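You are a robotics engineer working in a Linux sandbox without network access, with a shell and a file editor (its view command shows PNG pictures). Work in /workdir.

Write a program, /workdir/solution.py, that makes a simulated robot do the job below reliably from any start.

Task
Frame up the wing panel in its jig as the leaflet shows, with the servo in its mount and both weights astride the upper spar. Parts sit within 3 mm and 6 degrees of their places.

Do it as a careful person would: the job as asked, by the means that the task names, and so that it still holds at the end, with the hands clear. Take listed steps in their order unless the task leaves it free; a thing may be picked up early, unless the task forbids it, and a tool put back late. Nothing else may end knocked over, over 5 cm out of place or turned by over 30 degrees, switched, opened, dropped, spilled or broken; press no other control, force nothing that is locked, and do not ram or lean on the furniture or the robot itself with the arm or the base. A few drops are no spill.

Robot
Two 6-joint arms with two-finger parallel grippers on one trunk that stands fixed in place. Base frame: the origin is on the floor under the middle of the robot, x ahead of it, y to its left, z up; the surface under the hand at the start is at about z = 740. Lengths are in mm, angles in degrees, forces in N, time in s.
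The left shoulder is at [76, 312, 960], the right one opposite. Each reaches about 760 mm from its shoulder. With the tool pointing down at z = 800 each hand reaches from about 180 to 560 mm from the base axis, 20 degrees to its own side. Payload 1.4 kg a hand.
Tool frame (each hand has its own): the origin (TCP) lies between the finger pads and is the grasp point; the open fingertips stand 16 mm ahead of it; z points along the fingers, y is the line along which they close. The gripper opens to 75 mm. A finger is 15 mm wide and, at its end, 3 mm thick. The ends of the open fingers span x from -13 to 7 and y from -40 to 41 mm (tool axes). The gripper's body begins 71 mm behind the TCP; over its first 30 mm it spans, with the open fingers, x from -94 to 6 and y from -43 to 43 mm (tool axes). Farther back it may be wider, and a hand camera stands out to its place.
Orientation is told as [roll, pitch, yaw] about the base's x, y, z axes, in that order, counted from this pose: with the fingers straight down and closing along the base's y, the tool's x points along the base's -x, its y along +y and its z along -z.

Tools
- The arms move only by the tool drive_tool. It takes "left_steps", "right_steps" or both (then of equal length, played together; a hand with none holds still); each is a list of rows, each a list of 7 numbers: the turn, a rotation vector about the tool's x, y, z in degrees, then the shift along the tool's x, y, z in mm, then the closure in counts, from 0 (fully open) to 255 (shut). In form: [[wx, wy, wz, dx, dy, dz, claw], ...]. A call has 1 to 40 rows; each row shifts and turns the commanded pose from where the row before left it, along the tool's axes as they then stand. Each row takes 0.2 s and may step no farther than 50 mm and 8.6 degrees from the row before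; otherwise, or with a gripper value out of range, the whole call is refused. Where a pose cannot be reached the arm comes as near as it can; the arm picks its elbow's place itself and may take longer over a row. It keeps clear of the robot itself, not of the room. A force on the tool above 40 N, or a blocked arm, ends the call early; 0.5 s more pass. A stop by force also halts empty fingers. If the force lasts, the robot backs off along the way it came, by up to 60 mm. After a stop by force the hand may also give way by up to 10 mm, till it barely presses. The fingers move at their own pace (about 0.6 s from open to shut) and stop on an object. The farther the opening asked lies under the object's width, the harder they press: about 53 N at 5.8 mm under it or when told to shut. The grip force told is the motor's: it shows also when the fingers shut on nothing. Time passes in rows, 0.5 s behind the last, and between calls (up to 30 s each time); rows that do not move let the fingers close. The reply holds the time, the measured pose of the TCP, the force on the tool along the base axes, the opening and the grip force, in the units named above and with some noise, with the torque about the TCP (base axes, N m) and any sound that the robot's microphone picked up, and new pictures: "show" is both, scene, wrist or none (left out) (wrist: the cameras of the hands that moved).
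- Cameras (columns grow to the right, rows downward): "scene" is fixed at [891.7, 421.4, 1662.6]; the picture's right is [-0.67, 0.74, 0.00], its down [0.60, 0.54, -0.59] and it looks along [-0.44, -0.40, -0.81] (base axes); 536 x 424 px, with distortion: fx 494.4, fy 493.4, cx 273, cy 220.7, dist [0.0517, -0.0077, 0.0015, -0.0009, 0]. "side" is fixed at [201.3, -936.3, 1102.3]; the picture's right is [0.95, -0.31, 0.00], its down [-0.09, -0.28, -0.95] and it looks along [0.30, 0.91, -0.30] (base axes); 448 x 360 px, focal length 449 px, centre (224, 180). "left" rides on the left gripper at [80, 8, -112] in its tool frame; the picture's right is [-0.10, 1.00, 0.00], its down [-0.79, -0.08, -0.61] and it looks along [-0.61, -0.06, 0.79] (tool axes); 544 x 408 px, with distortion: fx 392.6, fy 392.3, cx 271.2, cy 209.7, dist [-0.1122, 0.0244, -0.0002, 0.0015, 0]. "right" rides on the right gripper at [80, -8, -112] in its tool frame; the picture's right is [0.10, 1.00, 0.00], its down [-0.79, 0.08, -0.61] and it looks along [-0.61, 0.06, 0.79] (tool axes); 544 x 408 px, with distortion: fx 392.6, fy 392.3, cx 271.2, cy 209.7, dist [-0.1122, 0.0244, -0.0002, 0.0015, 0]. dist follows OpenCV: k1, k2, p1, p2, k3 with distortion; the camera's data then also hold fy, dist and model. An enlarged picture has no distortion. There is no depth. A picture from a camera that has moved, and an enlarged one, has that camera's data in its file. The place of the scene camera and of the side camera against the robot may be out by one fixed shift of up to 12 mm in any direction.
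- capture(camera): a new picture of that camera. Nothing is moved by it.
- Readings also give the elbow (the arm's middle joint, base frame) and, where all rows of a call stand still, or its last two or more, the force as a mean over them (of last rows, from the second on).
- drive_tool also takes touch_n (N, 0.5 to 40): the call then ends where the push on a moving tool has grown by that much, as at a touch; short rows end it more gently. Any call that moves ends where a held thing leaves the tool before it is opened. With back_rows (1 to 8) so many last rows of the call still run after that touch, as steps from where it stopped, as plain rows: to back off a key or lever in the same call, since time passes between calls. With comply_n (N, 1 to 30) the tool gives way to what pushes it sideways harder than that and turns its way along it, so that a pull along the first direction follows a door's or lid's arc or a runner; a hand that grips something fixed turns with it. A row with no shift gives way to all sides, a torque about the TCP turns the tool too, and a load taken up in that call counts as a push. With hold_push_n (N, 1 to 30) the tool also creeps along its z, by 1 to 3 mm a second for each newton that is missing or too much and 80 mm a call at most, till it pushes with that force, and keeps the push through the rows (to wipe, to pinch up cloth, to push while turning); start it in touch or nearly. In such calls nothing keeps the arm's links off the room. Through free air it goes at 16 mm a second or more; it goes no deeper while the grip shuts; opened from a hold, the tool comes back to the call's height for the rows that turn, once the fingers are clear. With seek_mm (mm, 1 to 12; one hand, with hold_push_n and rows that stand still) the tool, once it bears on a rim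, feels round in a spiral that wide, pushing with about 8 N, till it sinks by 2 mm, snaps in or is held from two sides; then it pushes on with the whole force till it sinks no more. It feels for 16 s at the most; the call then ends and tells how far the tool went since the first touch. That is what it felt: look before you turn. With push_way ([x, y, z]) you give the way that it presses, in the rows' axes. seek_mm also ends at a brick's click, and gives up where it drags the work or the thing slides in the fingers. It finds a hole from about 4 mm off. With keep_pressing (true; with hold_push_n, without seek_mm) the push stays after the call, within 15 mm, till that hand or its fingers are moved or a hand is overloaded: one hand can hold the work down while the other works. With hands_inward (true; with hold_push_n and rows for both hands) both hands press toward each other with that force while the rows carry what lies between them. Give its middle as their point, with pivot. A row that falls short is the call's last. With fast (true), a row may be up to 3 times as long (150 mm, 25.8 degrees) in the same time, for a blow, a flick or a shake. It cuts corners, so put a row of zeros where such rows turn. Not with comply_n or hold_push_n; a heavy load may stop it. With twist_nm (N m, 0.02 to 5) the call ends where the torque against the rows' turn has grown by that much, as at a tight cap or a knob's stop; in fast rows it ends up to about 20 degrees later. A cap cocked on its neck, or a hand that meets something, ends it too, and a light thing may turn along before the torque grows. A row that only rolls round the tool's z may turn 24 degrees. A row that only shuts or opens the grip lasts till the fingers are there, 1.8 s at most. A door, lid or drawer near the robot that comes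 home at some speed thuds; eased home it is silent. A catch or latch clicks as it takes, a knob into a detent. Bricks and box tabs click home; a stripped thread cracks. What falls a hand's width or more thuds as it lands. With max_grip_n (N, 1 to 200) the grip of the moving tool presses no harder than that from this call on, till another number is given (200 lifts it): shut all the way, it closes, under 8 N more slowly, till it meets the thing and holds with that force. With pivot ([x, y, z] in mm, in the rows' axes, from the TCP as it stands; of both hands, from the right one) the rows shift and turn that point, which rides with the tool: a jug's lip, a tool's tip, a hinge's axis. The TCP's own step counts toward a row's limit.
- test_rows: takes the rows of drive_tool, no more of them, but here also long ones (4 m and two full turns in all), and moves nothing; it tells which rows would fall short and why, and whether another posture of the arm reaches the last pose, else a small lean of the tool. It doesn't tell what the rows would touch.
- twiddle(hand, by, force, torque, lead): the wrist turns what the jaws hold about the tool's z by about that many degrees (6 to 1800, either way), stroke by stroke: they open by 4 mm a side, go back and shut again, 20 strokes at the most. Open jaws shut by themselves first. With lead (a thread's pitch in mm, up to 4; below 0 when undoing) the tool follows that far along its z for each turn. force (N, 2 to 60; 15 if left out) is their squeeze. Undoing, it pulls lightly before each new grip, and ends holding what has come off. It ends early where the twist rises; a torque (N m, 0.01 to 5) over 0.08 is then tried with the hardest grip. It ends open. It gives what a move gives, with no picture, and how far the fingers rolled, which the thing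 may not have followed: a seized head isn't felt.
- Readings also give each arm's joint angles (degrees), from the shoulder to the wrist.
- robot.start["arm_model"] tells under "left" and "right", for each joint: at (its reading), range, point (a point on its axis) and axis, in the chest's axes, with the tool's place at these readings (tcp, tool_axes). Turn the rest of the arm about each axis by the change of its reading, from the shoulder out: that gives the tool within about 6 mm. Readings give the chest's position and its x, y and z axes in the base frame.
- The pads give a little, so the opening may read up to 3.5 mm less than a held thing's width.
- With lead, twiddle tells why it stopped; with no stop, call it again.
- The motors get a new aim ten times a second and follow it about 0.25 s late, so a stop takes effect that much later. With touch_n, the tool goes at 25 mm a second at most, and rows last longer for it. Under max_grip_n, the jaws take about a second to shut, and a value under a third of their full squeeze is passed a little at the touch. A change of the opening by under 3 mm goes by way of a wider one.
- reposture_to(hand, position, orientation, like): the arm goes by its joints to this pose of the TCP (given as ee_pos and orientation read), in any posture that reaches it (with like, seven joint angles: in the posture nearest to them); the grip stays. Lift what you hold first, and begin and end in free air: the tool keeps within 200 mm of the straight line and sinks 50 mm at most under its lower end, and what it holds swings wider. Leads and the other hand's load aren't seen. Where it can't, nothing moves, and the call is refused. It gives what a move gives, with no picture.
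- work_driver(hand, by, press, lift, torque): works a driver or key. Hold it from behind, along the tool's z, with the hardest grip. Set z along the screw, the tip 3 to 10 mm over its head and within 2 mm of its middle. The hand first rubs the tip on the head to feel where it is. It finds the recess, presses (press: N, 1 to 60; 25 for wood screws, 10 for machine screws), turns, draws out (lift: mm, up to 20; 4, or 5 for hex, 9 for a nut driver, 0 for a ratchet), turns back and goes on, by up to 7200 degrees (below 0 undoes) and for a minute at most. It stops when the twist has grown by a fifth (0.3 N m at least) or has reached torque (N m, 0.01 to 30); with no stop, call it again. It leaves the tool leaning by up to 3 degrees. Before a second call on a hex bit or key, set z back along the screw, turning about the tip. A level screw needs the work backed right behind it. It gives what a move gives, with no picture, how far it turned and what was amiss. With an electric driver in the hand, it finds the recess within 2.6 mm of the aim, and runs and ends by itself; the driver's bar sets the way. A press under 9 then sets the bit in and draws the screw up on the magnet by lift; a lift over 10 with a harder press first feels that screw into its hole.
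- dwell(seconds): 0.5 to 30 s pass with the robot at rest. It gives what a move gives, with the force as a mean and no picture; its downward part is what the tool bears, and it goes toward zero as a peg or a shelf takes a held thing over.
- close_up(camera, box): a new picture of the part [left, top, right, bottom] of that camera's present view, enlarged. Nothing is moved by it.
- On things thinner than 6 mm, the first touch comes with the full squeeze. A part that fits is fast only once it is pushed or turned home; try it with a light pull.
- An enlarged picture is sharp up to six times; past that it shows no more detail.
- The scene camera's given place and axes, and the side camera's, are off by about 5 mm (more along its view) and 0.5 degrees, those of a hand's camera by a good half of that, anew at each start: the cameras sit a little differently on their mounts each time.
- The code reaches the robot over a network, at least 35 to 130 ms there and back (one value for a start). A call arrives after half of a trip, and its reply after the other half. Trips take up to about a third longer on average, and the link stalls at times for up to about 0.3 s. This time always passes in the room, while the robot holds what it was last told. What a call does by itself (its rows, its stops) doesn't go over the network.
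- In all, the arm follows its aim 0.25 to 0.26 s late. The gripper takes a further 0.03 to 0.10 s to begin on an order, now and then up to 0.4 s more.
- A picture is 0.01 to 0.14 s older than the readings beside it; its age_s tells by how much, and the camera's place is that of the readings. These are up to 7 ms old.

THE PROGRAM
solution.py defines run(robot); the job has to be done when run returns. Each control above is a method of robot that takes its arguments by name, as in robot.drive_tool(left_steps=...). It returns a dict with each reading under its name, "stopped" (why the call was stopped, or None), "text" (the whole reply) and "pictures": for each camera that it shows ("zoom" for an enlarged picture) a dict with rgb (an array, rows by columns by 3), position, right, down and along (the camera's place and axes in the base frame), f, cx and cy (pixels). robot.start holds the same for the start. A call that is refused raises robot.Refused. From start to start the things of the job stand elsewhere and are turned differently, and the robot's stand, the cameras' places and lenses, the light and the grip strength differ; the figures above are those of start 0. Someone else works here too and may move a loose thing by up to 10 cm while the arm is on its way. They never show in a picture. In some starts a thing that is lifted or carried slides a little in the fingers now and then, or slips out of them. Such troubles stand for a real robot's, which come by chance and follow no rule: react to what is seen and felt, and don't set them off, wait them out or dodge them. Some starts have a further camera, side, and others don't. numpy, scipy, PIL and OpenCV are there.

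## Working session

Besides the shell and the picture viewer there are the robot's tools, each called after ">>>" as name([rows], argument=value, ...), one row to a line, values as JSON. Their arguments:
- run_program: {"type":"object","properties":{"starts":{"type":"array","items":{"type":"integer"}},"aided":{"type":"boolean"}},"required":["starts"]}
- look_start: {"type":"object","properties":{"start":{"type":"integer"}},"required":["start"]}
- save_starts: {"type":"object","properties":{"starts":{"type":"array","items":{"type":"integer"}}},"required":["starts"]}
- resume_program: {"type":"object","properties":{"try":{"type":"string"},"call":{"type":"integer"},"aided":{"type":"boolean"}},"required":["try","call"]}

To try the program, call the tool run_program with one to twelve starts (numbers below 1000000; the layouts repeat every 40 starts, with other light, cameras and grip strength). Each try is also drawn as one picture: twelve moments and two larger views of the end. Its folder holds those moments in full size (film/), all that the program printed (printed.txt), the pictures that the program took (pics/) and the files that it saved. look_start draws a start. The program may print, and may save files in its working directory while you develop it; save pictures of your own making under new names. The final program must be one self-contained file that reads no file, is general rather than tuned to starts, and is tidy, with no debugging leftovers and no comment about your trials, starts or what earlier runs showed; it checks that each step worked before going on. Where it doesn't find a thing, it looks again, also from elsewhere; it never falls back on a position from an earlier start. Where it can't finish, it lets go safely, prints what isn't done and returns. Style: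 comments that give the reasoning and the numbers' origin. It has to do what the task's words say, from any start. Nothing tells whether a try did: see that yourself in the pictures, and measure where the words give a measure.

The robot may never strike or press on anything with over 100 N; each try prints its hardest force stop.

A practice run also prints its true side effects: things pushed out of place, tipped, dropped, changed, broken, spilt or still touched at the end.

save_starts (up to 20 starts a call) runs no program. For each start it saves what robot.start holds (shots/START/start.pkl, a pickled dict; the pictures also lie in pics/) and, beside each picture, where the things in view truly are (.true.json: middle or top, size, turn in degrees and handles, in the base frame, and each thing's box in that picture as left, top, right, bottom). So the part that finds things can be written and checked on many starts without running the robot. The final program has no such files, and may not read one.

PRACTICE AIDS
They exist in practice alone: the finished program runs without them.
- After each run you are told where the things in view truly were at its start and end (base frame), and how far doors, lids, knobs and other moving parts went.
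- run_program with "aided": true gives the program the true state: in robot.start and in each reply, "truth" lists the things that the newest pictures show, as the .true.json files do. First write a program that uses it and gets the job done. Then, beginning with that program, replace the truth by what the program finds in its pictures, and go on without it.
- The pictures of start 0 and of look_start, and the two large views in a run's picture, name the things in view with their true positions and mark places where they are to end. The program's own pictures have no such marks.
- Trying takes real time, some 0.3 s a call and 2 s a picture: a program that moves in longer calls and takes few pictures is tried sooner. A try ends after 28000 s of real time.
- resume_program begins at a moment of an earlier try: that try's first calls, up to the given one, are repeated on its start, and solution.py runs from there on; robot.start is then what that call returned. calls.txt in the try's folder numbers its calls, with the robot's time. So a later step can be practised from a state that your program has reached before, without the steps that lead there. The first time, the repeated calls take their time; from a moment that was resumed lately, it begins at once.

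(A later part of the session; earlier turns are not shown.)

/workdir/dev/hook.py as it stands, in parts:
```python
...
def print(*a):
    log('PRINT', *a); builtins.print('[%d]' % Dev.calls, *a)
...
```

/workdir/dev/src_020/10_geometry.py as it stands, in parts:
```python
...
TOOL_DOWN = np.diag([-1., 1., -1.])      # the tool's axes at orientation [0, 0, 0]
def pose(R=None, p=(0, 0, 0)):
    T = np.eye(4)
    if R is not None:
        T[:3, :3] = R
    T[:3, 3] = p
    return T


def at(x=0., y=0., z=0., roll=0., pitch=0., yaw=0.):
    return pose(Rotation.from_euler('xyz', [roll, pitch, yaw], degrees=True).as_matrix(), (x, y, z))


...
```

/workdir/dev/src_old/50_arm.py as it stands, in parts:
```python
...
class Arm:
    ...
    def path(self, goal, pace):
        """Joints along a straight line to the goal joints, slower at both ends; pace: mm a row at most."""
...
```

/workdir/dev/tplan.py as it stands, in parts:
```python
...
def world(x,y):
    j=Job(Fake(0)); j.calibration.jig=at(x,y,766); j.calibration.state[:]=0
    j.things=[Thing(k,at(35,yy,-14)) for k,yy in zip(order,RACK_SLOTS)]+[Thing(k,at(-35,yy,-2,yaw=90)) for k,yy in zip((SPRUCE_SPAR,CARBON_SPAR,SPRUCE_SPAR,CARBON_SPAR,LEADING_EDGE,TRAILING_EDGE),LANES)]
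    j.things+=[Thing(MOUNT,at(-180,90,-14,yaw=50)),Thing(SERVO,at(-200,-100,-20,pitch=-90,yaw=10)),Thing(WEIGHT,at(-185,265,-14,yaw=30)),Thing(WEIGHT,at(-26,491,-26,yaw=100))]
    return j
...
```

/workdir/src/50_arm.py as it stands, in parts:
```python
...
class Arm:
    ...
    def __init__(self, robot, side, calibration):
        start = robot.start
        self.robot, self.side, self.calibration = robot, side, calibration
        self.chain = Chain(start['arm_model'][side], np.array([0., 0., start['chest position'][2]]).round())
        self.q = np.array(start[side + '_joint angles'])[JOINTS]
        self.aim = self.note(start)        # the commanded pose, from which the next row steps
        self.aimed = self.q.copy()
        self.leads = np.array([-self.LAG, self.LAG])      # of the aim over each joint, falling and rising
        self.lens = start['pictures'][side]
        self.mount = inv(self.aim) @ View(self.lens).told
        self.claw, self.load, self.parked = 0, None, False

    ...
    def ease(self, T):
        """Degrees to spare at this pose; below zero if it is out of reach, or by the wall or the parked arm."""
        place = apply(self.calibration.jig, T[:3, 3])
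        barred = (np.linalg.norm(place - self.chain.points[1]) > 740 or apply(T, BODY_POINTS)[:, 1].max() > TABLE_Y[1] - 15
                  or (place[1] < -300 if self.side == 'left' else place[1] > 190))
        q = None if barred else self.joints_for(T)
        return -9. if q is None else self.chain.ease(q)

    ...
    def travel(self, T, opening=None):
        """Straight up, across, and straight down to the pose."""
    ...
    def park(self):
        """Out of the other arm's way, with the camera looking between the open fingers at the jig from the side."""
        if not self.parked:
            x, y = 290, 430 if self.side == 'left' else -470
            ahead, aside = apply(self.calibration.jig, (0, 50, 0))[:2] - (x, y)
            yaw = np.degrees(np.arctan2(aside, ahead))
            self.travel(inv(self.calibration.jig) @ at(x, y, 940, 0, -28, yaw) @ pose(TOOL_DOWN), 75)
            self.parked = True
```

```bash
cd /workdir; cat src/65_finding* src/70_planning*
```

```text
# ======================================================================================
# Finding parts: first in the racks, else by colour anywhere on the bench.
# ======================================================================================

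NEAR_STRIP = [(-165, y, MAT_Z) for y in (110, 330, -110, -330)] + [(-20, 500, MAT_Z)]      # where small parts tend to lie
ELSEWHERE = [(-30, y, MAT_Z) for y in (-530, -690, -310, 0, 310)] + [(110, y, MAT_Z) for y in (-520, -200, 200, 480)]


def hue_masks(view):
    """Which pixels pass each colour test; the limits lie midway between the paints' measured hues."""
    red, blue, light = view.hues()
    around = cv2.medianBlur(np.clip(light, 0, 255).astype(np.uint8), 2 * int(view.f / 9) + 1)
    masks = dict(red=(red > .5) & (blue > -.3), brass=(blue < -.6) & (red < .45), wood=red - blue > .2)
    bright = cv2.dilate((masks['red'] | masks['brass']).astype(np.uint8), np.ones((9, 9))) > 0      # these cast shadows
    masks['dark'] = (light < .55 * np.maximum(around, np.median(light))) & (abs(red) < .2) & (abs(blue) < .25) & ~bright
    return masks


def footprint(points):
    """The convex outline of points on a level, anticlockwise."""
    return cv2.convexHull(points[:, :2].astype(np.float32))[:, 0].astype(float)


class Finder(Cell):
    def __init__(self, robot):
        super().__init__(robot)
        self.leads = []                    # (hue, point, area) of patches that have not been looked into

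    def patches(self, shot, hue, backdrop):
        """(points on the level just over the mat, area in mm2) of each patch of a hue that nothing known explains."""
        known = ~np.isin(backdrop.paint, [PAINT[paint] for paint in ('unknown', 'mat', 'plate')])
        if hue == 'dark':
            known |= backdrop.paint == PAINT['plate']
        mask = hue_masks(shot.view)[hue] & (cv2.dilate(known.astype(np.uint8), np.ones((5, 5))) == 0)
        mask = cv2.morphologyEx(mask.astype(np.uint8), cv2.MORPH_OPEN, np.ones((3, 3)))
        size = 2 * int(shot.view.f / 150) + 1
        found = []
        for pixels in blobs(cv2.morphologyEx(mask, cv2.MORPH_CLOSE, np.ones((size, size))), 30):
            points = shot.ground(pixels, MAT_Z + 7)
            depth = apply(inv(shot.T), points)[:, 2]
            area = (depth ** 3).sum() / shot.view.f ** 2 / (shot.T[2, 3] - MAT_Z - 7)
            x, y, _ = points.mean(0)
            if 50 < area < 15000 and TABLE_X[0] < x < TABLE_X[1] and TABLE_Y[0] < y < TABLE_Y[1]:
                found.append((points[::len(points) // 300 + 1], area))
        return found

    def guesses(self, shot, kind, points, area):
        """Poses, best first, in which the part's outline would cover a patch."""
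        centre = points.mean(0)
        axis = np.linalg.svd(points[:, :2] - centre[:2], full_matrices=False)[2][0]
        ring = np.array([(np.cos(a), np.sin(a), 0) for a in np.arange(12) * 30 * DEG])
        heights = self.relief(centre).under(centre + 16 * ring)
        tilts = [np.eye(3)]
        if np.ptp(heights) > 6 and isinstance(kind, Block):      # it may lean on an edge, such as the mat's
            downhill = -(heights - heights.mean()) @ ring
            tilts += [turn(np.cross(UP, downhill) / max(np.linalg.norm(downhill), 1e-9) * a * DEG) for a in (15, 30)]
        slope = np.degrees(np.arctan2(axis[1], axis[0]))
        yaws = range(0, 360, 15) if isinstance(kind, Block) else slope + np.arange(0, 360, 90)
        spots, scored = kind.solid.corners - kind.middle, []
        for R in [lean @ (at(yaw=yaw) @ rest)[:3, :3] for rest in kind.RESTS for lean in tilts
                  for yaw in yaws[:len(yaws) // (1 + kind.reversible)]]:
            middle = shot.ground(shot.pixels(centre), np.median(heights) - (spots @ R[2]).min())
            outline = footprint(shot.ground(shot.pixels(middle + spots @ R.T), centre[2]))
            sides = (np.roll(outline, -1, 0) - outline)[:, ::-1] * (1, -1)
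            size = cv2.contourArea(outline.astype(np.float32))
            along, reach = points[:, :2] @ axis, outline @ axis
            # A patch may be cut short or joined to another, so the part may lie at either end of it.
            ends = along.min() - reach.min(), along.max() - reach.max()
            for shift in (np.mean(ends), *(ends if abs(ends[0] - ends[1]) > 12 else ())):
                inside = (((points[:, None, :2] - outline - shift * axis) * sides).sum(2) < 0).all(1).mean() * area
                T = pose(R, middle + np.r_[shift * axis, 0]) @ at(*-kind.middle)
                scored.append((inside / (area + size - inside), T))
        return [T for _, T in sorted(scored, key=lambda item: -item[0])]

    def identify(self, shot, thing, near):
        """Fits the part to the patch nearest to a point."""
        kind, backdrop = thing.kind, self.backdrop(shot)
        patches = [patch for patch in self.patches(shot, kind.hue, backdrop) if patch[1] > 150]
        if not patches:
            return False
        points, area = min(patches, key=lambda patch: np.linalg.norm(patch[0] - near, axis=1).min() - patch[1] / 50)
        # The outline gives the direction to the part better than the distance.
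        ray = points.mean(0) - shot.T[:3, 3]
        tried, sightings = [], []
        for T in self.guesses(shot, kind, points, area):
            if len(tried) < kind.GUESSES and all(gap(T, other)[0] > 8 or gap(T, other)[1] > 20 for other in tried):
                tried.append(T)
                cov, way = carried(at(*kind.middle), kind.GUESSED), T[:3, :3].T @ ray / np.linalg.norm(ray)
                cov[3:, 3:] += np.outer(way, way) * 6 ** 2
                rough = track(backdrop, kind.solid, inv(shot.T) @ T, cov)
                sightings.append(track(backdrop, kind.solid, rough.T, cov / 9))
        best = max(sightings, key=Sighting.merit)
        if best.good(.6, 60):
            thing.T = shot.T @ best.T
        return best.good(.6, 60)

    def inspect(self, thing, lead):
        """Looks closely at a patch, from a second side if need be."""
        _, point, _, slope = lead
        for side in range(2):
            if isinstance(thing.kind, Strip):      # the strip is to run across the picture
                across = (slope - 90 + 90) % 180 - 90
                yaws = [across + turn_by for turn_by in (0, 180, -180, 20, -20)]
                shot = self.look_at(point, 300, 1, yaws, (-10, -30)[side])
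            else:
                yaws = (0, 30, -30, 60, -60, 90, -90) if side == 0 else (75, -75, 100, -100, 50, -50)
                shot = self.look_at(point, 220, 2.2 if isinstance(thing.kind, Block) else 1.3, yaws)
            if self.identify(shot, thing, point):
                return True
        return False

    def survey(self, point):
        """Notes the unexplained patches round a point."""
        shot = self.look_at(point, 380, lean=0)
        backdrop = self.backdrop(shot)
        for hue in {thing.kind.hue for thing in self.things if thing.T is None}:
            for points, area in self.patches(shot, hue, backdrop):
                x, y = np.linalg.svd(points[:, :2] - points[:, :2].mean(0), full_matrices=False)[2][0]
                self.leads.append((hue, points.mean(0), area, np.degrees(np.arctan2(y, x))))

    def follow_leads(self, thing, least):
        """Looks into the patches of the part's hue that have at least this share of its size, largest first."""
        kind = thing.kind
        sides = np.sort(kind.size)
        fitting = [lead for lead in self.leads if lead[0] == kind.hue
                   and least * sides[0] * sides[2] < lead[2] < 5 * sides[1] * sides[2]]
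        for lead in sorted(fitting, key=lambda lead: -lead[2]):
            if any(lead is other for other in self.leads):
                try:
                    found = self.inspect(thing, lead)
                except Trouble:
                    found = False
                merged = found and lead[2] > 2.3 * sides[1] * sides[2]      # two weights side by side
                self.leads = [other for other in self.leads if merged or other[0] != kind.hue
                              or np.linalg.norm(other[1] - lead[1]) > 25]
                if found:
                    return True
        return False

    def find(self, thing):
        """Searches the bench, beginning where the part was last seen."""
        spots = NEAR_STRIP + ELSEWHERE if isinstance(thing.kind, Block) else ELSEWHERE + NEAR_STRIP
        if thing.last_seen is not None:
            x, y, _ = thing.last_seen
            spots = [(x + ahead, y, MAT_Z) for ahead in (20, -70, 110)] + sorted(spots, key=lambda spot: abs(spot[1] - y))
            self.leads = []
        for spot in [None] + spots:
            try:
                if spot is not None:
                    self.survey(spot)
                if self.follow_leads(thing, .6):
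                    return
            except Trouble as trouble:
                print(trouble)
        if not self.follow_leads(thing, .1):
            raise Missing(f'the {thing.kind.name} was not found')

    def stock_ribs(self):
        """Tells the ribs in their rack apart by their top edges; their sides reflect the neighbours' colours."""
        x = np.r_[-72:-62:3, -49:-33:3, 40:72:4]      # between the notches
        tops, found = np.c_[x, 0 * x, rib_height(x)], {}
        ribs = self.things = [Thing(BALSA_RIB, at(RACK_X, y, MAT_Z)) for y in RACK_SLOTS]
        for yaws in (-25, 0, 25), (25, 45, 0), (-50, -70):
            unsure = [rib for rib in ribs if rib not in found]
            if unsure:
                shot = self.look_at((20, np.mean([rib.T[1, 3] for rib in unsure]), 0), 270, yaws=yaws)
                hues, paint = np.dstack(shot.view.hues()), self.backdrop(shot).paint
                for rib in unsure:
                    column, row = np.clip(shot.pixels(apply(rib.T, tops)).round(), 0, np.array(paint.shape[::-1]) - 1).astype(int).T
                    samples = hues[row, column][paint[row, column] == PAINT['balsa']]
                    if len(samples) >= 10:
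                        red, blue, light = np.median(samples, 0)
                        if red - blue > .2 or light > 1.2 * np.median(hues[paint == PAINT['mat'], 2]):
                            found[rib] = red, -blue * light
        # Balsa has a redness of 0.07, the others 0.3 or more; orange is twice as yellow as brown.
        yellows = {rib: yellow for rib, (red, yellow) in found.items() if red > .17}
        for rib, yellow in yellows.items():
            rib.kind = ORANGE_RIB if 2 * yellow > min(yellows.values()) + max(yellows.values()) else BROWN_RIB
        self.things = list(found)

    def stock_strips(self):
        """Tries each kind of strip on each lane of their rack."""
        shot = self.look_at((-120, np.mean(LANES), 0), 270)
        backdrop = self.backdrop(shot)
        for y in LANES:
            T = at(LANE_X, y, LANE_Z, yaw=90)
            tries = [(self.sight(shot, backdrop, kind, T, kind.LYING), kind)
                     for kind in (SPRUCE_SPAR, CARBON_SPAR, LEADING_EDGE, TRAILING_EDGE)]
            sighting, kind = max(tries, key=lambda item: item[0].share * item[0].good())
            if sighting.good():
                self.things.append(Thing(kind, sighting.T))

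    def take_stock(self):
        self.stock_ribs()
        self.stock_strips()
        for kind, count in KIT.items():
            self.things += [Thing(kind) for _ in range(count - sum(thing.kind is kind for thing in self.things))]


# ======================================================================================
# Planning: which hand grips where, and where a part is set down in between if it must be.
# ======================================================================================

class Place:
    """A pose for a part.  rise: how far over it the part is lined up, 3 mm clear of what guides it in."""

    def __init__(self, T, rise, tolerance=.9):
        self.T, self.rise, self.tolerance = T, rise, tolerance

    def ways(self, kind):
        return [self, Place(self.T @ at(yaw=180), self.rise, self.tolerance)] if kind.reversible else [self]

    def holds(self, thing, aside=2.):
        """Whether the part sits here, with a third of the allowed 3 mm and 6 degrees to spare."""
        kind, T = thing.kind, thing.where()
        for way in self.ways(kind):
            misses = apply(T, kind.corners) - apply(way.T, kind.corners)
            mean = misses.mean(0)
            if np.linalg.norm(mean) < aside and abs(mean[2]) < 1.6 and abs(misses[:, 2]).max() < 2.5 and gap(T, way.T)[1] < 4:
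                return True
        return False


class Station:
    """What it costs each hand to hold a part with each grasp at one pose."""

    def __init__(self, relief, kind, T, taking):
        self.relief, self.kind, self.T, self.taking = relief, kind, T, taking
        self.rooms, self.eases = {}, {}

    def room(self, grasp):
        """The cost of the fingers' nearness to other things, and by how much they can open."""
        if grasp not in self.rooms:
            tool = self.T @ grasp.tool
            self.rooms[grasp] = np.inf, 0.
            if tool[2, 2] < -np.cos(50 * DEG) and abs(tool[2, 1]) < np.sin(38 * DEG):
                def clear(spare, margin):
                    points = FINGER_POINTS + np.sign(FINGER_POINTS) * (0, (grasp.width + spare) / 2, 0)
                    return self.relief.clearance(apply(tool, points), margin) > .9
                if clear(-.6, 0) and self.relief.clearance(apply(tool, BODY_POINTS), 10) > 3:
                    spares = self.kind.SPARES if self.taking else (8., 5.)
                    spare = next((spare for spare in spares if clear(spare, 1.5)), None)
                    cost = 4 + 6 * self.taking if spare is None else 3 * (1 - spare / spares[0])
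                    self.rooms[grasp] = cost + 2 * (not clear(0, 1.5)), spare or spares[-1]
        return self.rooms[grasp]

    def ease(self, arm, grasp):
        """The cost of nearness to the arm's limits, there and at the height of travel."""
        if (arm, grasp) not in self.eases:
            tool = self.T @ grasp.tool
            ease = arm.ease(tool) if arm.headroom(tool, -np.inf) >= 0 else -9
            if ease > 1:
                ease = min(ease, arm.ease(shifted(tool, UP * (SAFE_Z + 10 - min(self.T[2, 3], 20)))) + 3)
            self.eases[arm, grasp] = 12 / (ease + 1) if ease > 1 else np.inf
        return self.eases[arm, grasp]


class Move:
    def __init__(self, cost=np.inf, arm=None, grasp=None, start=None, end=None, place=None):
        self.cost, self.arm, self.grasp, self.place, self.final = cost, arm, grasp, place, True
        if grasp is not None:
            self.opening, self.parting = (grasp.width + station.room(grasp)[1] for station in (start, end))


class Planner(Finder):
    def best_move(self, start, end, place):
        best = Move()
        for grasp in start.kind.grasps:
            if grasp.cost < best.cost and start.room(grasp)[0] < np.inf:
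                cost = grasp.cost + start.room(grasp)[0] + end.room(grasp)[0]
                for arm in self.arms:
                    if cost < best.cost and cost + end.ease(arm, grasp) < best.cost:
                        total = cost + end.ease(arm, grasp) + start.ease(arm, grasp)
                        if total < best.cost:
                            best = Move(total, arm, grasp, start, end, place)
        return best

    def stopovers(self, thing):
        """Free places where a part can stand between two grasps."""
        if isinstance(thing.kind, Rib):
            places = ([Place(at(0, y, 0), 11) for y in SLOTS[1:-1]]
                      + [Place(at(RACK_X, y, MAT_Z), 11) for y in RACK_SLOTS[:4]])
        elif isinstance(thing.kind, Strip):
            places = [Place(at(LANE_X, y, LANE_Z, yaw=yaw), 6, 1) for y in LANES[1:5] for yaw in (90, -90)]
        else:
            places = [Place(at(-150, y, MAT_Z, yaw=yaw), 7, 1.5) for y in sorted(range(-150, 320, 45), key=abs)
                      for yaw in (0, 180, 90, -90, 45, -45, 135, -135)]
        others = [other for other in self.things if other.T is not None and other is not thing
                  and not (isinstance(thing.kind, Rib) and isinstance(other.kind, Strip))]
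        berth = 55 if isinstance(thing.kind, Block) else 15
        return [place for place in places if gap(place.T, thing.T) > (10, 0) or gap(place.T, thing.T)[1] > 20
                if all(np.linalg.norm(apply(other.T, other.kind.outline)[:, :2] - place.T[:2, 3], axis=1).min() > berth
                       and np.linalg.norm(other.T[:2, 3] - place.T[:2, 3]) > berth for other in others)]

    def plan(self, thing, place):
        """The next move toward a place: direct if that is easy, else by way of a stopover."""
        kind, T = thing.kind, thing.T
        lowest = apply(T, kind.solid.corners)[:, 2].min()
        for level in MAT_Z, TABLE_Z:       # far from the jig the height is seen a few mm wrong
            if abs(lowest - level) < 6:
                T = shifted(T, UP * (level - lowest))
        start = Station(self.relief(T[:3, 3], thing), kind, T, True)
        relief = self.relief(place.T[:3, 3], thing)
        ends = [(Station(relief, kind, way.T, False), way) for way in place.ways(kind)]
        best = min((self.best_move(start, *end) for end in ends), key=lambda move: move.cost)
        cheapest, reliefs = best.cost, {}
        for stop in self.stopovers(thing):
            if cheapest < 12:
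                break
            key = tuple(stop.T[:2, 3])
            reliefs[key] = reliefs.get(key) or self.relief(stop.T[:3, 3], thing)
            onward = min(self.best_move(Station(reliefs[key], kind, stop.T, True), *end).cost for end in ends)
            if onward + 3 < cheapest:
                first = self.best_move(start, Station(reliefs[key], kind, stop.T, False), stop)
                if first.cost + onward + 3 < cheapest:
                    best, cheapest = first, first.cost + onward + 3
                    best.final = False
        if best.grasp is None:
            raise Missing(f'no hand can grip the {kind.name} where it lies')
        return best
```

```bash
cd /workdir; cat src/80_handling* src/90_job* dev/hook.py dev/build.py dev/lg.sh dev/ov.py dev/rl.py dev/tplan.py
```

```text
# ======================================================================================
# Picking up and putting in.
# ======================================================================================

PRESS = 4.                               # N: gets past the joints' friction and the chamfers, and harms nothing
RUB = 2.5                                # N with which a part bears on a rim while it is slid into the gap


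class Handler(Planner):
    def pick(self, thing, move):
        arm, grasp, kind, planned = self.take_turn(move.arm), move.grasp, thing.kind, thing.T
        tips = np.array([apply(FINGERTIP, (x, y * move.opening / 2, 0)) for x in (-7, 7) for y in (-1, 1)])
        rise = apply(thing.T, kind.solid.corners)[:, 2].max() + 10 - apply(thing.T @ grasp.tool, tips)[:, 2].min()
        arm.travel(shifted(thing.T @ grasp.tool, rise * UP), move.opening)
        for _ in range(5):
            if not self.locate(self.look(arm), thing, .35):      # a brown rib's shady side hardly shows
                thing.lose()
                raise Trouble(f'the {kind.name} is not where it was')
            if gap(thing.T, planned)[0] > 15 or gap(thing.T, planned)[1] > 10:
                raise Trouble(f'the {kind.name} has moved')
            tool = thing.T @ grasp.tool
            off = tool[:3, 3] - arm.tool()[:3, 3]
            if abs(off[2]) < 1.5 and np.linalg.norm(off) < 2.5:
                break
            arm.follow(arm.route([shifted(tool, max(-off[2] - 3, 6) * UP), tool], 2.5))
        arm.grip()
        if not grasp.width - 4.5 < arm.opening < grasp.width + 2:
            arm.release(move.opening)
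            raise Trouble(f'the fingers closed to {arm.opening:.1f} mm on the {kind.name}')
        # The pads have squared the part up and centred it; the rest of the miss stays.
        nominal = grasp.tool @ FINGERTIP
        miss = to_twist(inv(nominal) @ inv(thing.T) @ arm.tool() @ FINGERTIP) * (0, 1, 0, 1, 0, 1)
        thing.T = FINGERTIP @ inv(nominal @ from_twist(miss))
        thing.holder, arm.load = arm, thing

    @staticmethod
    def misses(thing, place):
        """From where the part meets its guides to where it should."""
        return apply(place.T, thing.kind.guided) - apply(thing.where(), thing.kind.guided)

    def line_up(self, arm, place, height):
        """Comes down to a height over the place, and again from above until the readings say it is in line.

        Friction then holds each joint as it will on the rest of the way down.
        """
        thing = arm.load
        for attempt in range(4):
            over = shifted(place.T @ inv(thing.T), height * UP)
            arm.follow(arm.route([shifted(over, max(arm.tool()[2, 3] - over[2, 3] - 3, 6) * UP), over], 2))
            if attempt == 0:
                self.watch_load(arm, from_side=False)
            if (abs(self.misses(thing, place)[:, :2]) * thing.kind.WEIGHTS).max() < place.tolerance:
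                return

    @staticmethod
    def press_home(arm, place, path=(), forces=()):
        """Goes on from a path down to the place, presses, and eases off till the part just rests there."""
        thing = arm.load
        path = list(path) + arm.line(path[-1] if path else arm.q, place.T @ inv(thing.T), 1.8)
        first = forces[-1] if forces else 0 * UP
        forces = list(forces) + [first * (0, 0, 1)] * (len(path) - len(forces))
        presses = np.array([.4, .7, 1, 1, 1, .6, .25]) * PRESS + 9.81 * thing.kind.kg
        arm.follow(path + path[-1:] * len(presses), free=False, forces=forces + [-UP * press for press in presses])

    def nudge(self, arm, place):
        """Slides a part that stands on a rim toward its gap, with a push that grows till friction is overcome."""
        thing = arm.load
        miss = self.misses(thing, place).mean(0)
        way = miss * (*thing.kind.WEIGHTS, 0)
        way /= max(np.linalg.norm(way), .5)
        down = -UP * (RUB + 9.81 * thing.kind.kg)
        level, path, forces = shifted(place.T, -miss[2] * UP), [arm.q], []
        for share, swing in zip(np.linspace(0, 1, 13), [0, 0, 0, 1, 0, -1, 0, 1, 0, -1, 0, 1, 0]):
            path += arm.line(path[-1], level @ at(yaw=swing * share * thing.kind.SWING) @ inv(thing.T), 20)
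            forces.append(down + way * RUB * share)
        self.press_home(arm, place, path[1:], forces)

    def is_home(self, arm, place):
        self.watch_load(arm)
        return place.holds(arm.load, 3)

    def let_go(self, arm, opening):
        thing = arm.load
        thing.T, thing.holder = thing.where(), None
        arm.release(opening)

    def put(self, move):
        arm, place, thing = move.arm, move.place, move.arm.load
        over_fences = FENCE_TOP + 3 - place.T[2, 3]
        arm.travel(shifted(place.T, max(place.rise + 10, over_fences + 8) * UP) @ inv(thing.T))
        self.watch_load(arm)
        if isinstance(thing.kind, Strip) and over_fences > place.rise + 3 and move.final:
            self.line_up(arm, place, over_fences)
        for _ in range(4):
            self.line_up(arm, place, place.rise)
            self.press_home(arm, place)
            if self.is_home(arm, place):
                break
            self.nudge(arm, place)
            if self.is_home(arm, place):
                break
        self.let_go(arm, move.parting)

    def check(self, arm, thing, place):
        """Lifts the hand and looks at where the part has come to lie: from the side, else from closer by."""
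        arm.follow(arm.route([shifted(arm.tool(), 15 * UP), shifted(arm.tool(), 30 * UP)], 4))
        if self.locate_at(self.look_on(arm, thing), thing, place) and place.holds(thing):
            return
        for again in False, True:
            if isinstance(thing.kind, Strip):
                shot = self.look_at(thing.middle(), 275, yaws=(0, 15, -15), lean=-25 if again else -10)
            else:
                side = 1 if (thing.middle()[1] > 0) != again else -1
                shot = self.look_at(thing.middle(), 230, 1.4, side * np.array([35, 20, -35, 50, -20]))
            if self.locate_at(shot, thing, place):
                return
        thing.lose()


# ======================================================================================
# The job, in the leaflet's order.
# ======================================================================================

def rib_steps(kind, slots):
    """Far slots come first, so that the near ones are still free for handing a rib from one arm to the other."""
    return [(f'{kind.name} in slot {slot}', kind, Place(at(0, SLOTS[slot - 1], 0), 11)) for slot in slots]


STEPS = [('lower spar', SPRUCE_SPAR, Place(at(SPAR_X, 0, 0), 9)),
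         *rib_steps(BROWN_RIB, (1, 2)), *rib_steps(ORANGE_RIB, (6, 5)), *rib_steps(BALSA_RIB, (9, 8, 7, 4, 3)),
         # Its rounded nose finds the stops, so it is aimed a little toward them.
         ('leading edge', LEADING_EDGE, Place(at(-82, 0, 0), 16)),
         ('trailing edge', TRAILING_EDGE, Place(at(88.5, 0, 0), 11)),
         ('front carbon spar', CARBON_SPAR, Place(at(CARBON_X[0], 0, NOTCH_FLOORS[CARBON_X[0]]), 10.5)),
         ('rear carbon spar', CARBON_SPAR, Place(at(CARBON_X[1], 0, NOTCH_FLOORS[CARBON_X[1]]), 10)),
         ('upper spar', SPRUCE_SPAR, Place(at(SPAR_X, 0, NOTCH_FLOORS[SPAR_X]), 11)),
         ('servo mount', MOUNT, Place(at(RECESS_X, -19, 10), 12.5)),
         ('servo', SERVO, Place(at(RECESS_X, -19, 5.7), 18.5)),
         ('weight by the root', WEIGHT, Place(at(SPAR_X, 95, 18), 13)),
         ('weight by the tip', WEIGHT, Place(at(SPAR_X, -133, 18), 13))]


class Job(Handler):
    def push_out(self, thing):
        """Pushes the trailing edge down the ribs' tails until it drops in between them and the stops.

        Its place lies too far out for an upright tool, and nothing there would guide it in from above.
        """
        start = apply(thing.T, thing.kind.corners)[:, 0].min() - 6
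        for arm, y, lean in [(arm, y, lean) for lean in (-30, -40) for y in (-19, 19) for arm in self.arms[::-1]]:
            # The open fingers stand in two gaps between ribs and push with their far corners.
            first, last = (at(x, y, 10.5, pitch=lean) @ pose(TOOL_DOWN) @ at(6.5) @ inv(FINGERTIP) for x in (start, 78))
            if arm.ease(last) > 3:
                self.take_turn(arm).travel(shifted(first, 30 * UP), 73)
                self.look(arm)
                arm.slide(shifted(first, 27 * UP))
                arm.slide(first)
                self.look(arm)
                arm.slide(first)
                arm.slide(last, 1.5, free=False)
                arm.slide(shifted(last, (-10, 0, 3)), free=False)
                thing.T = at(88.5, 0, 0)
                return arm
        raise Missing('no hand reaches the trailing edge\'s place')

    def advance(self, thing, place):
        """One move of a part toward its place."""
        if thing.T is None:
            self.find(thing)
        if isinstance(thing.kind, Block):      # its neighbours must be known before the fingers go down
            for other in self.things:
                if other.T is None and isinstance(other.kind, Block):
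                    self.find(other)
        on_tails = Place(at(54, 0, rib_height(41)), 6, .7)
        if thing.kind is TRAILING_EDGE and np.linalg.norm((thing.T[:3, 3] - (65, 0, 10)) / (30, 3, 12)) < 1:
            return self.check(self.push_out(thing), thing, place)
        move = self.plan(thing, on_tails if thing.kind is TRAILING_EDGE else place)
        self.pick(thing, move)
        self.put(move)
        if thing.kind is not TRAILING_EDGE:
            self.check(move.arm, thing, move.place)

    def recover(self):
        """Empties the hands and lifts them."""
        for arm in self.arms:
            if arm.load is not None:
                thing = arm.load
                arm.release(arm.opening + 10)
                thing.lose()
            if not arm.parked:
                arm.slide(arm.raised(arm.tool()), 5)

    def install(self, kind, place):
        spare = [thing for thing in self.things if thing.kind is kind and not thing.placed]
        thing = min(spare, key=lambda t: 1e4 if t.T is None else np.linalg.norm(t.T[:3, 3] - place.T[:3, 3]))
        for _ in range(8):
            try:
                self.advance(thing, place)
            except Missing:
                raise
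            except Trouble as trouble:
                print(trouble)
                self.recover()
            if thing.T is not None and place.holds(thing):
                thing.placed = True
                return
        raise Missing(f'the {kind.name} would not go in')


def run(robot):
    job, done = Job(robot), 0
    try:
        job.find_jig()
        job.take_stock()
        for _, kind, place in STEPS:
            job.install(kind, place)
            done += 1
    except Trouble as trouble:
        print(trouble)
    for arm in job.arms:
        arm.park()
    print('The panel is framed up.' if done == len(STEPS) else 'Not done: ' + ', '.join(step[0] for step in STEPS[done:]))

# ---------------- development hook (not in the final program) ----------------
import pickle, base64, os, traceback, zlib, time as _time, builtins
np.set_printoptions(precision=1, suppress=True, linewidth=200)
KINDS = {k.name: k for k in KIT}
class Dev:
    calls = 0; t = 0.; truth = {}; log = None; job = None; last = None; pics = 0; replies = []
def log(*a):
    if Dev.log is not None:
        Dev.log.write('%4d %6.1f/%.0f ' % (Dev.calls, Dev.t, _time.time() - Dev.t0) + ' '.join(str(x) for x in a) + '\n'); Dev.log.flush()
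def print(*a):
    log('PRINT', *a); builtins.print('[%d]' % Dev.calls, *a)
def fmt(T):
    if T is None: return 'None'
    return '(%.1f %.1f %.1f|%.1f %.1f %.1f)' % (*T[:3, 3], *Rotation.from_matrix(T[:3, :3]).as_euler('xyz', degrees=True))
def ftool(T): return fmt(T @ pose(TOOL_DOWN))
class Proxy:
    def __init__(s, r): s._r = r; s.start = r.start; s.Refused = r.Refused
    def __getattr__(s, name):
        f = getattr(s._r, name)
        def call(**k):
            Dev.calls += 1
            r = f(**k); Dev.t = r.get('t', Dev.t); Dev.last = r
            if 'truth' in r and r.get('pictures'): Dev.truth = r['truth']
            if r.get('pictures'): Dev.pics += 1
            Dev.replies.append((Dev.calls, name, k, {a: b for a, b in r.items() if a not in ('pictures',)}))
            if r.get('stopped'): log('STOPPED', r['stopped'])
            extra = [l for l in r.get('text', '').split('\n') if any(w in l.lower() for w in ('sound', 'heard', 'thud', 'click', 'slid', 'short'))]
            if extra: log('TEXT', extra)
            return r
        return call
def dump(job):
    d = dict(cal=dict(job.calibration.__dict__), calls=Dev.calls, job={k: v for k, v in job.__dict__.items() if k not in ('calibration', 'arms', 'left', 'right', 'things', 'robot')})
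    idx = lambda t: None if t is None else [i for i, o in enumerate(job.things) if o is t][0]
    d['arms'] = [dict({k: v for k, v in a.__dict__.items() if k not in ('robot', 'calibration', 'chain', 'load', 'lens', 'cell')}, chain=dict(a.chain.__dict__), load=idx(a.load),
                      lens=dict(a.lens, rgb=a.lens['rgb'].shape)) for a in job.arms]
    d['things'] = [dict({k: v for k, v in t.__dict__.items() if isinstance(v, (np.ndarray, int, float, bool, type(None), str))}, kind=t.kind.name, holder=t.holder and t.holder.side) for t in job.things]
    return pickle.dumps(d)
def restore(blob, robot):
    d = pickle.loads(blob); job = object.__new__(_Job); job.__dict__.update(d['job']); job.robot = robot
    job.calibration = Calibration.__new__(Calibration); job.calibration.__dict__.update(d['cal'])
    job.arms = []
    for a in d['arms']:
        arm = Arm.__new__(Arm); arm.__dict__.update(a); arm.robot, arm.calibration = robot, job.calibration
        arm.chain = Chain.__new__(Chain); arm.chain.__dict__.update(a['chain']); arm.lens = dict(a['lens'], rgb=np.zeros(a['lens']['rgb'], np.uint8)); job.arms.append(arm)
    job.left, job.right = job.arms; job.things = []
    for t in d['things']:
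        th = Thing(KINDS[t['kind']]); th.__dict__.update(t); th.kind = KINDS[t['kind']]; th.holder = t['holder'] and getattr(job, t['holder']); job.things.append(th)
    for arm in job.arms: arm.load = None if arm.load is None else job.things[arm.load]
    Dev.calls = d['calls']
    return job
def save_overlay(view, sightings, tag):
    if Dev.log is None: return
    im = cv2.resize(view.rgb.astype(np.uint8), None, fx=1.5, fy=1.5, interpolation=cv2.INTER_CUBIC)[..., ::-1].copy()
    for s in sightings:
        if hasattr(s, 'edges'):
            for p, f in zip(view.project(s.edges.points), s.found):
                cv2.circle(im, tuple(np.round(((p + .5) * 1.5 - .5) * 8).astype(int)), 7, (0, 255, 0) if f else (0, 0, 255), -1, cv2.LINE_AA, 3)
    cv2.putText(im, '%d %s' % (Dev.calls, tag), (5, 22), 0, .7, (0, 255, 255), 2)
    Dev.files['%04d_%s.jpg' % (Dev.calls, tag.replace(' ', '_'))] = cv2.imencode('.jpg', im, [1, 85])[1].tobytes()
def truth_of(thing):
    """True middle minus estimated middle, in the jig frame."""
    things = Dev.truth.get('things', []) if isinstance(Dev.truth, dict) else Dev.truth
    if not things or thing.T is None or Dev.true_jig is None: return ''
    word = thing.kind.name.split()[0]
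    c = [t for t in things if word in t['name'] and 'centre' in t]
    if not c: return ''
    m = thing.middle(); t = min(c, key=lambda t: np.linalg.norm(np.array(t['centre']) - Dev.true_jig - m))
    return 'TRUE %s yaw %s tilt %s off %s' % (np.array(t['centre']) - Dev.true_jig, t['yaw'], t['tilt'], np.array(t['centre']) - Dev.true_jig - m)
def wrap(cls, name, after, before=None):
    f = getattr(cls, name)
    def g(self, *a, **k):
        if before: before(self, *a, **k)
        r = f(self, *a, **k)
        if after: after(r, self, *a, **k)
        return r
    setattr(cls, name, g)
_likelier, _track = likelier, track
def likelier(a, b):
    Dev.sighting = _likelier(a, b); Dev.alt = '[%.0f|%.0f]' % (a.merit(), b.merit()); return Dev.sighting
Dev.tracks = []
def track(*a, **k):
    s = Dev.sighting = _track(*a, **k); Dev.alt = ''; Dev.tracks = Dev.tracks[-60:] + [s]; return s
def _shot(r, self, arm, *a, **k):
    Dev.tracks = []; Dev.before = self.T.copy()
    if Dev.job is not None and Dev.log is not None:
        p = Dev.last['pictures']['zoom']
        Dev.files['%04d.snap' % Dev.calls] = pickle.dumps(dict(job=dump(Dev.job), side=arm.side, truth=Dev.truth, picture=dict(p, rgb=cv2.imencode('.png', p['rgb'])[1].tobytes())))
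wrap(Shot, '__init__', _shot)
def _jig(r, self, shot):
    s = max(Dev.tracks, key=Sighting.merit) if Dev.tracks else Sighting(None, None)
    d = to_twist(inv(Dev.before) @ shot.T); tip = apply(inv(shot.arm.camera_mount()), (0, 0, 16))
    log('  look', shot.arm.side[0], 'jig', r, '%.2f %d' % (s.share, s.count), 'tipshift', apply(shot.T, tip) - apply(Dev.before, tip), 'tool', ftool(shot.arm.tool()))
    Dev.jig_sighting = s
    if not r: save_overlay(shot.view, [s], 'nojig')
wrap(Cell, 'learn_from_jig', _jig)
wrap(Cell, 'learn_from_fingers', lambda r, self, arm: log('  fingers', arm.side, r, '%.2f %d' % (Dev.tracks[-1].share, Dev.tracks[-1].count), self.calibration.part(arm.side, Calibration.MOUNT) / [DEG, DEG, DEG, 1, 1, 1]))
def _loc(r, self, shot, thing, *a, **k):
    s = Dev.sighting; log('  locate', shot.arm.side[0], thing.kind.name, r, '%.2f %d' % (s.share, s.count), Dev.alt, fmt(thing.T), truth_of(thing)); save_overlay(shot.view, [s, Dev.jig_sighting], 'loc')
wrap(Cell, 'locate', _loc); wrap(Cell, 'locate_at', _loc)
def _load(r, self, shot, th, *a):
    s = Dev.sighting; t = to_twist(inv(FINGERTIP) @ th.T @ inv(Dev.held) @ FINGERTIP) / [DEG, DEG, DEG, 1, 1, 1]
    log('  load', 'own' if shot.arm is th.holder else 'side', r, '%.2f %d' % (s.share, s.count), Dev.alt, fmt(th.where()), 'slid', t[[0, 2, 4]] if shot.arm is th.holder else t[[1, 3, 5]], truth_of(th)); save_overlay(shot.view, [s, Dev.jig_sighting], 'load')
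wrap(Cell, 'sight_load', _load, lambda self, shot, th, *a: setattr(Dev, 'held', th.T))
def _ident(r, self, shot, thing, near):
    s = max(Dev.tracks[1:] or Dev.tracks or [Sighting(None, None)], key=Sighting.merit)
    log('  identify', thing.kind.name, r, '%.2f %d' % (s.share, s.count), fmt(thing.T), truth_of(thing)); save_overlay(shot.view, [s], 'ident')
wrap(Finder, 'identify', _ident, lambda *a, **k: setattr(Dev, 'tracks', []))
wrap(Finder, 'survey', lambda r, self, *a, **k: log('  leads', [(l[0], l[1][:2].round().tolist(), round(l[2])) for l in self.leads]))
def _play(r, self, aims, claw=None, **k):
    log('  play', self.side[0], len(aims), 'tool', ftool(self.tool()), 'w %.1f' % self.opening, 'F', np.array(Dev.last[self.side + '_ft_force']), ('held ' + fmt(self.load.where())) if self.load else '', 'lead', np.round(self.aimed - self.q, 2).tolist(), np.round(self.leads, 2).tolist())
wrap(Arm, 'play', _play)
def _plan(m, self, thing, place):
    t = m.grasp.tool @ FINGERTIP
    log(' PLAN', thing.kind.name, m.arm.side, 'tip', t[:3, 3], 'from', ftool(thing.T @ m.grasp.tool), 'to', ftool(m.place.T @ m.grasp.tool), 'cost %.1f' % m.cost, 'final', m.final, 'open', m.opening, m.parting)
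wrap(Planner, 'plan', _plan)
for _n in 'pick put line_up nudge is_home let_go check push_out recover find'.split():
    if hasattr(Job, _n): wrap(Job, _n, (lambda n: lambda r, *a, **k: isinstance(r, (bool, np.bool_)) and log(' ', n, '->', r))(_n), (lambda n: lambda *a, **k: log(' ' + n.upper()))(_n))
def _stock(r, self):
    for t in self.things: log('  stock', t.kind.name, fmt(t.T), truth_of(t))
wrap(Finder, 'take_stock', _stock)
class Halt(BaseException): pass
def _before_install(self, *a, **k):
    n = sum(t.placed for t in self.things)
    Dev.files['step%02d.state' % n] = dump(self)
    log('STEP', n, STEPS[n][0] if n < len(STEPS) else '', 'pics', Dev.pics)
    if n >= STOP_AT: raise Halt
wrap(Job, 'install', None, _before_install)
_run, _Job = run, Job
def run(robot):
    global Job
    Dev.log = open('log.txt', 'w'); Dev.files = {}; Dev.true_jig = None; Dev.replies = []; Dev.calls = Dev.pics = 0; Dev.job = None
    robot = Proxy(robot); t0 = Dev.t0 = _time.time()
    Dev.truth = robot.start.get('truth', [])
    things = Dev.truth.get('things', []) if isinstance(Dev.truth, dict) else Dev.truth
    if RESUME:
        blob, Dev.true_jig = pickle.loads(zlib.decompress(base64.b64decode(RESUME)))
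    else:
        ribs = [t['centre'] for t in things if 'rib' in t['name']]
        if len(ribs) == 9: Dev.true_jig = np.array([ribs[0][0] - 35, min(r[1] for r in ribs) - 201, 766])
    Dev.files['true_jig'] = Dev.true_jig
    def make(robot):
        Dev.job = restore(blob, robot) if RESUME else _Job(robot)
        if RESUME:
            Dev.job.find_jig = Dev.job.take_stock = lambda: None
            n = sum(t.placed for t in Dev.job.things); install = Dev.job.install; count = [0]
            def skip(*a, **k):
                count[0] += 1
                if count[0] > n:
                    del Dev.job.install, Dev.job.find_jig, Dev.job.take_stock
                    return install(*a, **k)
            Dev.job.install = skip
        return Dev.job
    class JobMaker:
        def __new__(cls, robot=None): return make(robot) if robot is not None else object.__new__(_Job)
    Job = JobMaker
    try:
        _run(robot)
    except Halt:
        print('halted')
    except Exception:
        print(traceback.format_exc()[-1500:])
    finally:
        Job = _Job
        builtins.print('calls %d pics %d t %.0f real %.0f' % (Dev.calls, Dev.pics, Dev.t, _time.time() - t0))
        Dev.files['replies'] = Dev.replies
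        pickle.dump(Dev.files, open('files.pkl', 'wb'))
"""build.py [final] | [stop=K] [resume=runs/NNN_startS:K]"""
import sys, glob, pickle, base64, zlib
o=dict(a.split('=') if '=' in a else (a,1) for a in sys.argv[1:])
src=''.join(open(f).read() for f in sorted(glob.glob('/workdir/src/*.py')))
if 'final' not in o:
    res=''
    if 'resume' in o:
        d,k=o['resume'].split(':'); F=pickle.load(open(d+'/files.pkl','rb')); blob=F['step%02d.state'%int(k)]
        res=base64.b64encode(zlib.compress(pickle.dumps((blob,F['true_jig'])))).decode(); print('resume at call',pickle.loads(blob)['calls'])
    src+='\nSTOP_AT=%d\nRESUME=%r\n'%(int(o.get('stop',99)),res)+open('/workdir/dev/hook.py').read()
    if 'extra' in o: src+=open(o['extra']).read()
open('/workdir/solution.py','w').write(src); compile(src,'s','exec')
#!/bin/bash
# lg.sh RUN FROM TO [grep pattern]
awk -v a=$2 -v b=$3 '$1>=a && $1<=b' /workdir/runs/$1*/log.txt | grep -E "${4:-.}" | sed -E 's/^ *([0-9]+) +[0-9.\/]+ +/\1 /; s/ lead .*//; s/-0\.0/0/g; s/ +/ /g; s/\[ /[/g; s/ yaw / y/; s/ tilt / t/; s/tool \([^)]*\) (w [0-9.]+) (F \[[^]]*\]) held/\1 \2 held/; s/(look . jig [A-Za-z]+ [0-9.]+ [0-9]+ tipshift \[[^]]*\]).*/\1/; s/True/T/; s/ jig T//; s/tipshift //' | cut -c1-190
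"""ov.py RUN call [call...]  -> pics/m.png with the overlays (or raw pictures) of these calls"""
import sys, pickle, cv2, numpy as np, glob
d=glob.glob('/workdir/runs/'+sys.argv[1]+'*')[0]; F=pickle.load(open(d+'/files.pkl','rb')); ims=[]
for c in sys.argv[2:]:
    raw=c.endswith('r'); c=int(c.rstrip('r'))
    k=[] if raw else [k for k in F if k.startswith('%04d_'%c)]
    if k: ims.append(cv2.imdecode(np.frombuffer(F[k[-1]],np.uint8),1))
    else:
        im=cv2.imdecode(np.frombuffer(pickle.loads(F['%04d.snap'%c])['picture']['rgb'],np.uint8),1)[...,::-1]
        im=cv2.resize(im,None,fx=1.5,fy=1.5,interpolation=cv2.INTER_CUBIC); cv2.putText(im,str(c),(5,22),0,.7,(0,255,255),2); ims.append(im)
cols=1 if len(ims)==1 else 2 if len(ims)<=4 else 3
if len(ims)>4: ims=[cv2.resize(i,None,fx=2/3,fy=2/3,interpolation=cv2.INTER_AREA) for i in ims]
h=max(i.shape[0] for i in ims);w=max(i.shape[1] for i in ims)
W=np.zeros((h*((len(ims)+cols-1)//cols),w*cols,3),np.uint8)
for k,i in enumerate(ims): W[h*(k//cols):h*(k//cols)+i.shape[0],w*(k%cols):w*(k%cols)+i.shape[1]]=i
cv2.imwrite('/workdir/pics/m.png',W)
import sys; sys.path.insert(0,'/workdir/dev')
from dv import *
STOP_AT=99;RESUME=''
_p=print
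exec(compile(open('/workdir/dev/hook.py').read(),'hook','exec'),globals())
print=_p
np.set_printoptions(precision=2,suppress=True,linewidth=190)
_F={}
def files(run):
    if run not in _F: _F[run]=pickle.load(open(glob.glob('/workdir/runs/'+run+'*')[0]+'/files.pkl','rb'))
    return _F[run]
def snap(run,c):
    d=pickle.loads(files(run)['%04d.snap'%c]); job=restore(d['job'],None); p=d['picture']; p['rgb']=cv2.imdecode(np.frombuffer(p['rgb'],np.uint8),1)
    shot=Shot.__new__(Shot); shot.arm=getattr(job,d['side']); shot.view=View(p); shot.refresh(); Dev.before=shot.T; Dev.truth=d['truth']; Dev.true_jig=files(run)['true_jig']; Dev.tracks=[]
    return job,shot
def moves(run,side,state='step00.state'):
    """(call, rows of joint aims, q before, q after)"""
    F=files(run); k=sorted(k for k in F if k.endswith('.state'))[0]; job=restore(F[k],None); arm=getattr(job,side); first=Dev.calls; T=arm.aim; q=arm.q; a=arm.aimed; out=[]
    for c,name,k,r in F['replies']:
        if c>first and name=='drive_tool' and side+'_steps' in k:
            aims=[a]
            for row in k[side+'_steps']:
                T=T@from_twist(np.r_[np.array(row[:3])*DEG,row[3:6]]); a=arm.chain.solve(T,a)[0]; aims.append(a)
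            read=at(*r[side+'_ee_pos'],*r[side+'_orientation'])@pose(TOOL_DOWN); q1=arm.chain.solve(read,np.array(r[side+'_joint angles'])[JOINTS])[0]
            out.append((c,np.array(aims),q,q1)); q=q1
    return out
import sys; sys.path.insert(0,'/workdir/dev')
from dv import *
order=[BALSA_RIB,ORANGE_RIB,BROWN_RIB,BALSA_RIB,BALSA_RIB,ORANGE_RIB,BALSA_RIB,BROWN_RIB,BALSA_RIB]
def world(x,y):
    j=Job(Fake(0)); j.calibration.jig=at(x,y,766); j.calibration.state[:]=0
    j.things=[Thing(k,at(35,yy,-14)) for k,yy in zip(order,RACK_SLOTS)]+[Thing(k,at(-35,yy,-2,yaw=90)) for k,yy in zip((SPRUCE_SPAR,CARBON_SPAR,SPRUCE_SPAR,CARBON_SPAR,LEADING_EDGE,TRAILING_EDGE),LANES)]
    j.things+=[Thing(MOUNT,at(-180,90,-14,yaw=50)),Thing(SERVO,at(-200,-100,-20,pitch=-90,yaw=10)),Thing(WEIGHT,at(-185,265,-14,yaw=30)),Thing(WEIGHT,at(-26,491,-26,yaw=100))]
    return j
def describe(m):
    t=m.grasp.tool@FINGERTIP; R=(m.place.T@m.grasp.tool)[:3,:3]@TOOL_DOWN; e=Rotation.from_matrix(R).as_euler('xyz',degrees=True)
    return '%s(%.0f,%.0f,%.1f)p%.0f y%.0f c%.1f%s'%(m.arm.side[0].upper(),*t[:3,3],e[1],e[2],m.cost,'' if m.final else '>%.0f'%m.place.T[1,3])
if __name__=='__main__':
  for x,y in eval(sys.argv[1]):
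    j=world(x,y); t0=time.time(); out=[]
    for name,kind,place in STEPS:
        th=min([t for t in j.things if t.kind is kind and not t.placed],key=lambda t:np.linalg.norm(t.T[:3,3]-place.T[:3,3])); o=[]
        for k in range(3):
            try: m=j.plan(th,Place(at(54,0,rib_height(41)),6,.7) if kind is TRAILING_EDGE else place)
            except Trouble as e: o.append('FAIL'); break
            o.append(describe(m)); th.T=m.place.T
            if m.final: break
        th.T=place.T; th.placed=True; out.append(name.replace(' rib in slot','')[:9]+':'+' '.join(o))
    print((x,y),round(time.time()-t0),'s',' | '.join(out))
```

View /workdir/start0/pics/000_scene.png

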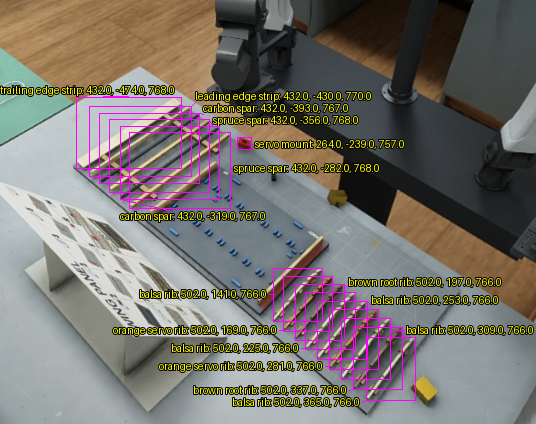

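```bash
cd /workdir; cat dev/dv.py; ls; ls runs | tail -20; ls shots/0 shots/0/pics
```

```text
import numpy as np, cv2, pickle, glob, json, time, os, sys
np.set_printoptions(precision=2,suppress=True,linewidth=170)
for f in sorted(glob.glob('/workdir/src/*.py')): exec(compile(open(f).read(),f,'exec'),globals())
def overlay(view,edges_list,scale=2):
    im=cv2.resize(view.rgb.astype(np.uint8),None,fx=scale,fy=scale,interpolation=cv2.INTER_CUBIC)[...,::-1].copy()
    for s in edges_list:
        if not hasattr(s,'edges'): continue
        e=s.edges; P=view.project(e.points)
        for p,f in zip(P,s.found):
            cv2.circle(im,tuple(np.round(((p+.5)*scale-.5)*8).astype(int)),8,(0,255,0) if f else (0,0,255),-1,cv2.LINE_AA,3)
    return im
def sheet(ims,cols,out='/workdir/pics/m.png',scale=1):
    if scale!=1: ims=[cv2.resize(i,None,fx=scale,fy=scale,interpolation=cv2.INTER_AREA) for i in ims]
    h=max(i.shape[0] for i in ims);w=max(i.shape[1] for i in ims)
    W=np.zeros((h*((len(ims)+cols-1)//cols),w*cols,3),np.uint8)
    for k,i in enumerate(ims): W[h*(k//cols):h*(k//cols)+i.shape[0],w*(k%cols):w*(k%cols)+i.shape[1]]=i
    cv2.imwrite(out,W)
class Fake:
    def __init__(s,n): s.start=pickle.load(open(f'/workdir/shots/{n}/start.pkl','rb'))
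dev
mont.py
pics
runs
shots
solution.py
src
start0
010_start0
011_start0
012_start2
012_start4
013_start13
013_start2
013_start6
014_start0
015_start2
016_start0
017_start0
018_start0
019_start0
020_start0
021_start0
021_start10
021_start16
021_start2
021_start3
021_start8
shots/0:
pics
start.pkl

shots/0/pics:
000_left.json
000_left.png
000_left.true.json
000_right.json
000_right.png
000_right.true.json
000_scene.json
000_scene.png
000_scene.true.json
000_side.json
000_side.png
000_side.true.json
```

```bash
cd /workdir; python3 - <<'E'
import re
p='src/50_arm.py'; s=open(p).read()
old=s[s.index("        if not self.parked:\n            x, y = 290"):]
new='''        if not self.parked:
            self.travel(at(-150, 400 * self.sign, 170, 0, -40, -43 * self.sign) @ pose(TOOL_DOWN), 75)
            self.parked = True


'''
s=s.replace(old,new)
s=s.replace("self.robot, self.side, self.calibration = robot, side, calibration\n","self.robot, self.side, self.calibration = robot, side, calibration\n        self.sign = 1 if side == 'left' else -1      # of y on this arm's side\n")
s=s.replace("""                  or (place[1] < -300 if self.side == 'left' else place[1] > 190))""","""                  or T[1, 3] * self.sign < -250)""")
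open(p,'w').write(s)
E
python3 - <<'E'
import sys; sys.path.insert(0,'/workdir/dev')
from tplan import *
for x in (417,467,517):
  for y in (-160,-110,-60,-10):
    j=world(x,y)
    print(x,y,[round(a.ease(at(-150, 400 * a.sign, 170, 0, -40, -43 * a.sign) @ pose(TOOL_DOWN)),1) for a in j.arms])
E
python3 dev/build.py stop=10
```

```text
417 -160 [np.float64(30.4), np.float64(6.6)]
417 -110 [np.float64(33.3), np.float64(11.9)]
417 -60 [np.float64(33.7), np.float64(19.1)]
417 -10 [np.float64(27.2), np.float64(24.9)]
467 -160 [np.float64(37.0), np.float64(11.6)]
467 -110 [np.float64(39.5), np.float64(19.0)]
467 -60 [np.float64(42.2), np.float64(25.8)]
467 -10 [np.float64(35.2), np.float64(32.5)]
517 -160 [np.float64(45.4), np.float64(13.7)]
517 -110 [np.float64(47.7), np.float64(22.3)]
517 -60 [np.float64(47.2), np.float64(30.0)]
517 -10 [np.float64(40.3), np.float64(37.4)]
```

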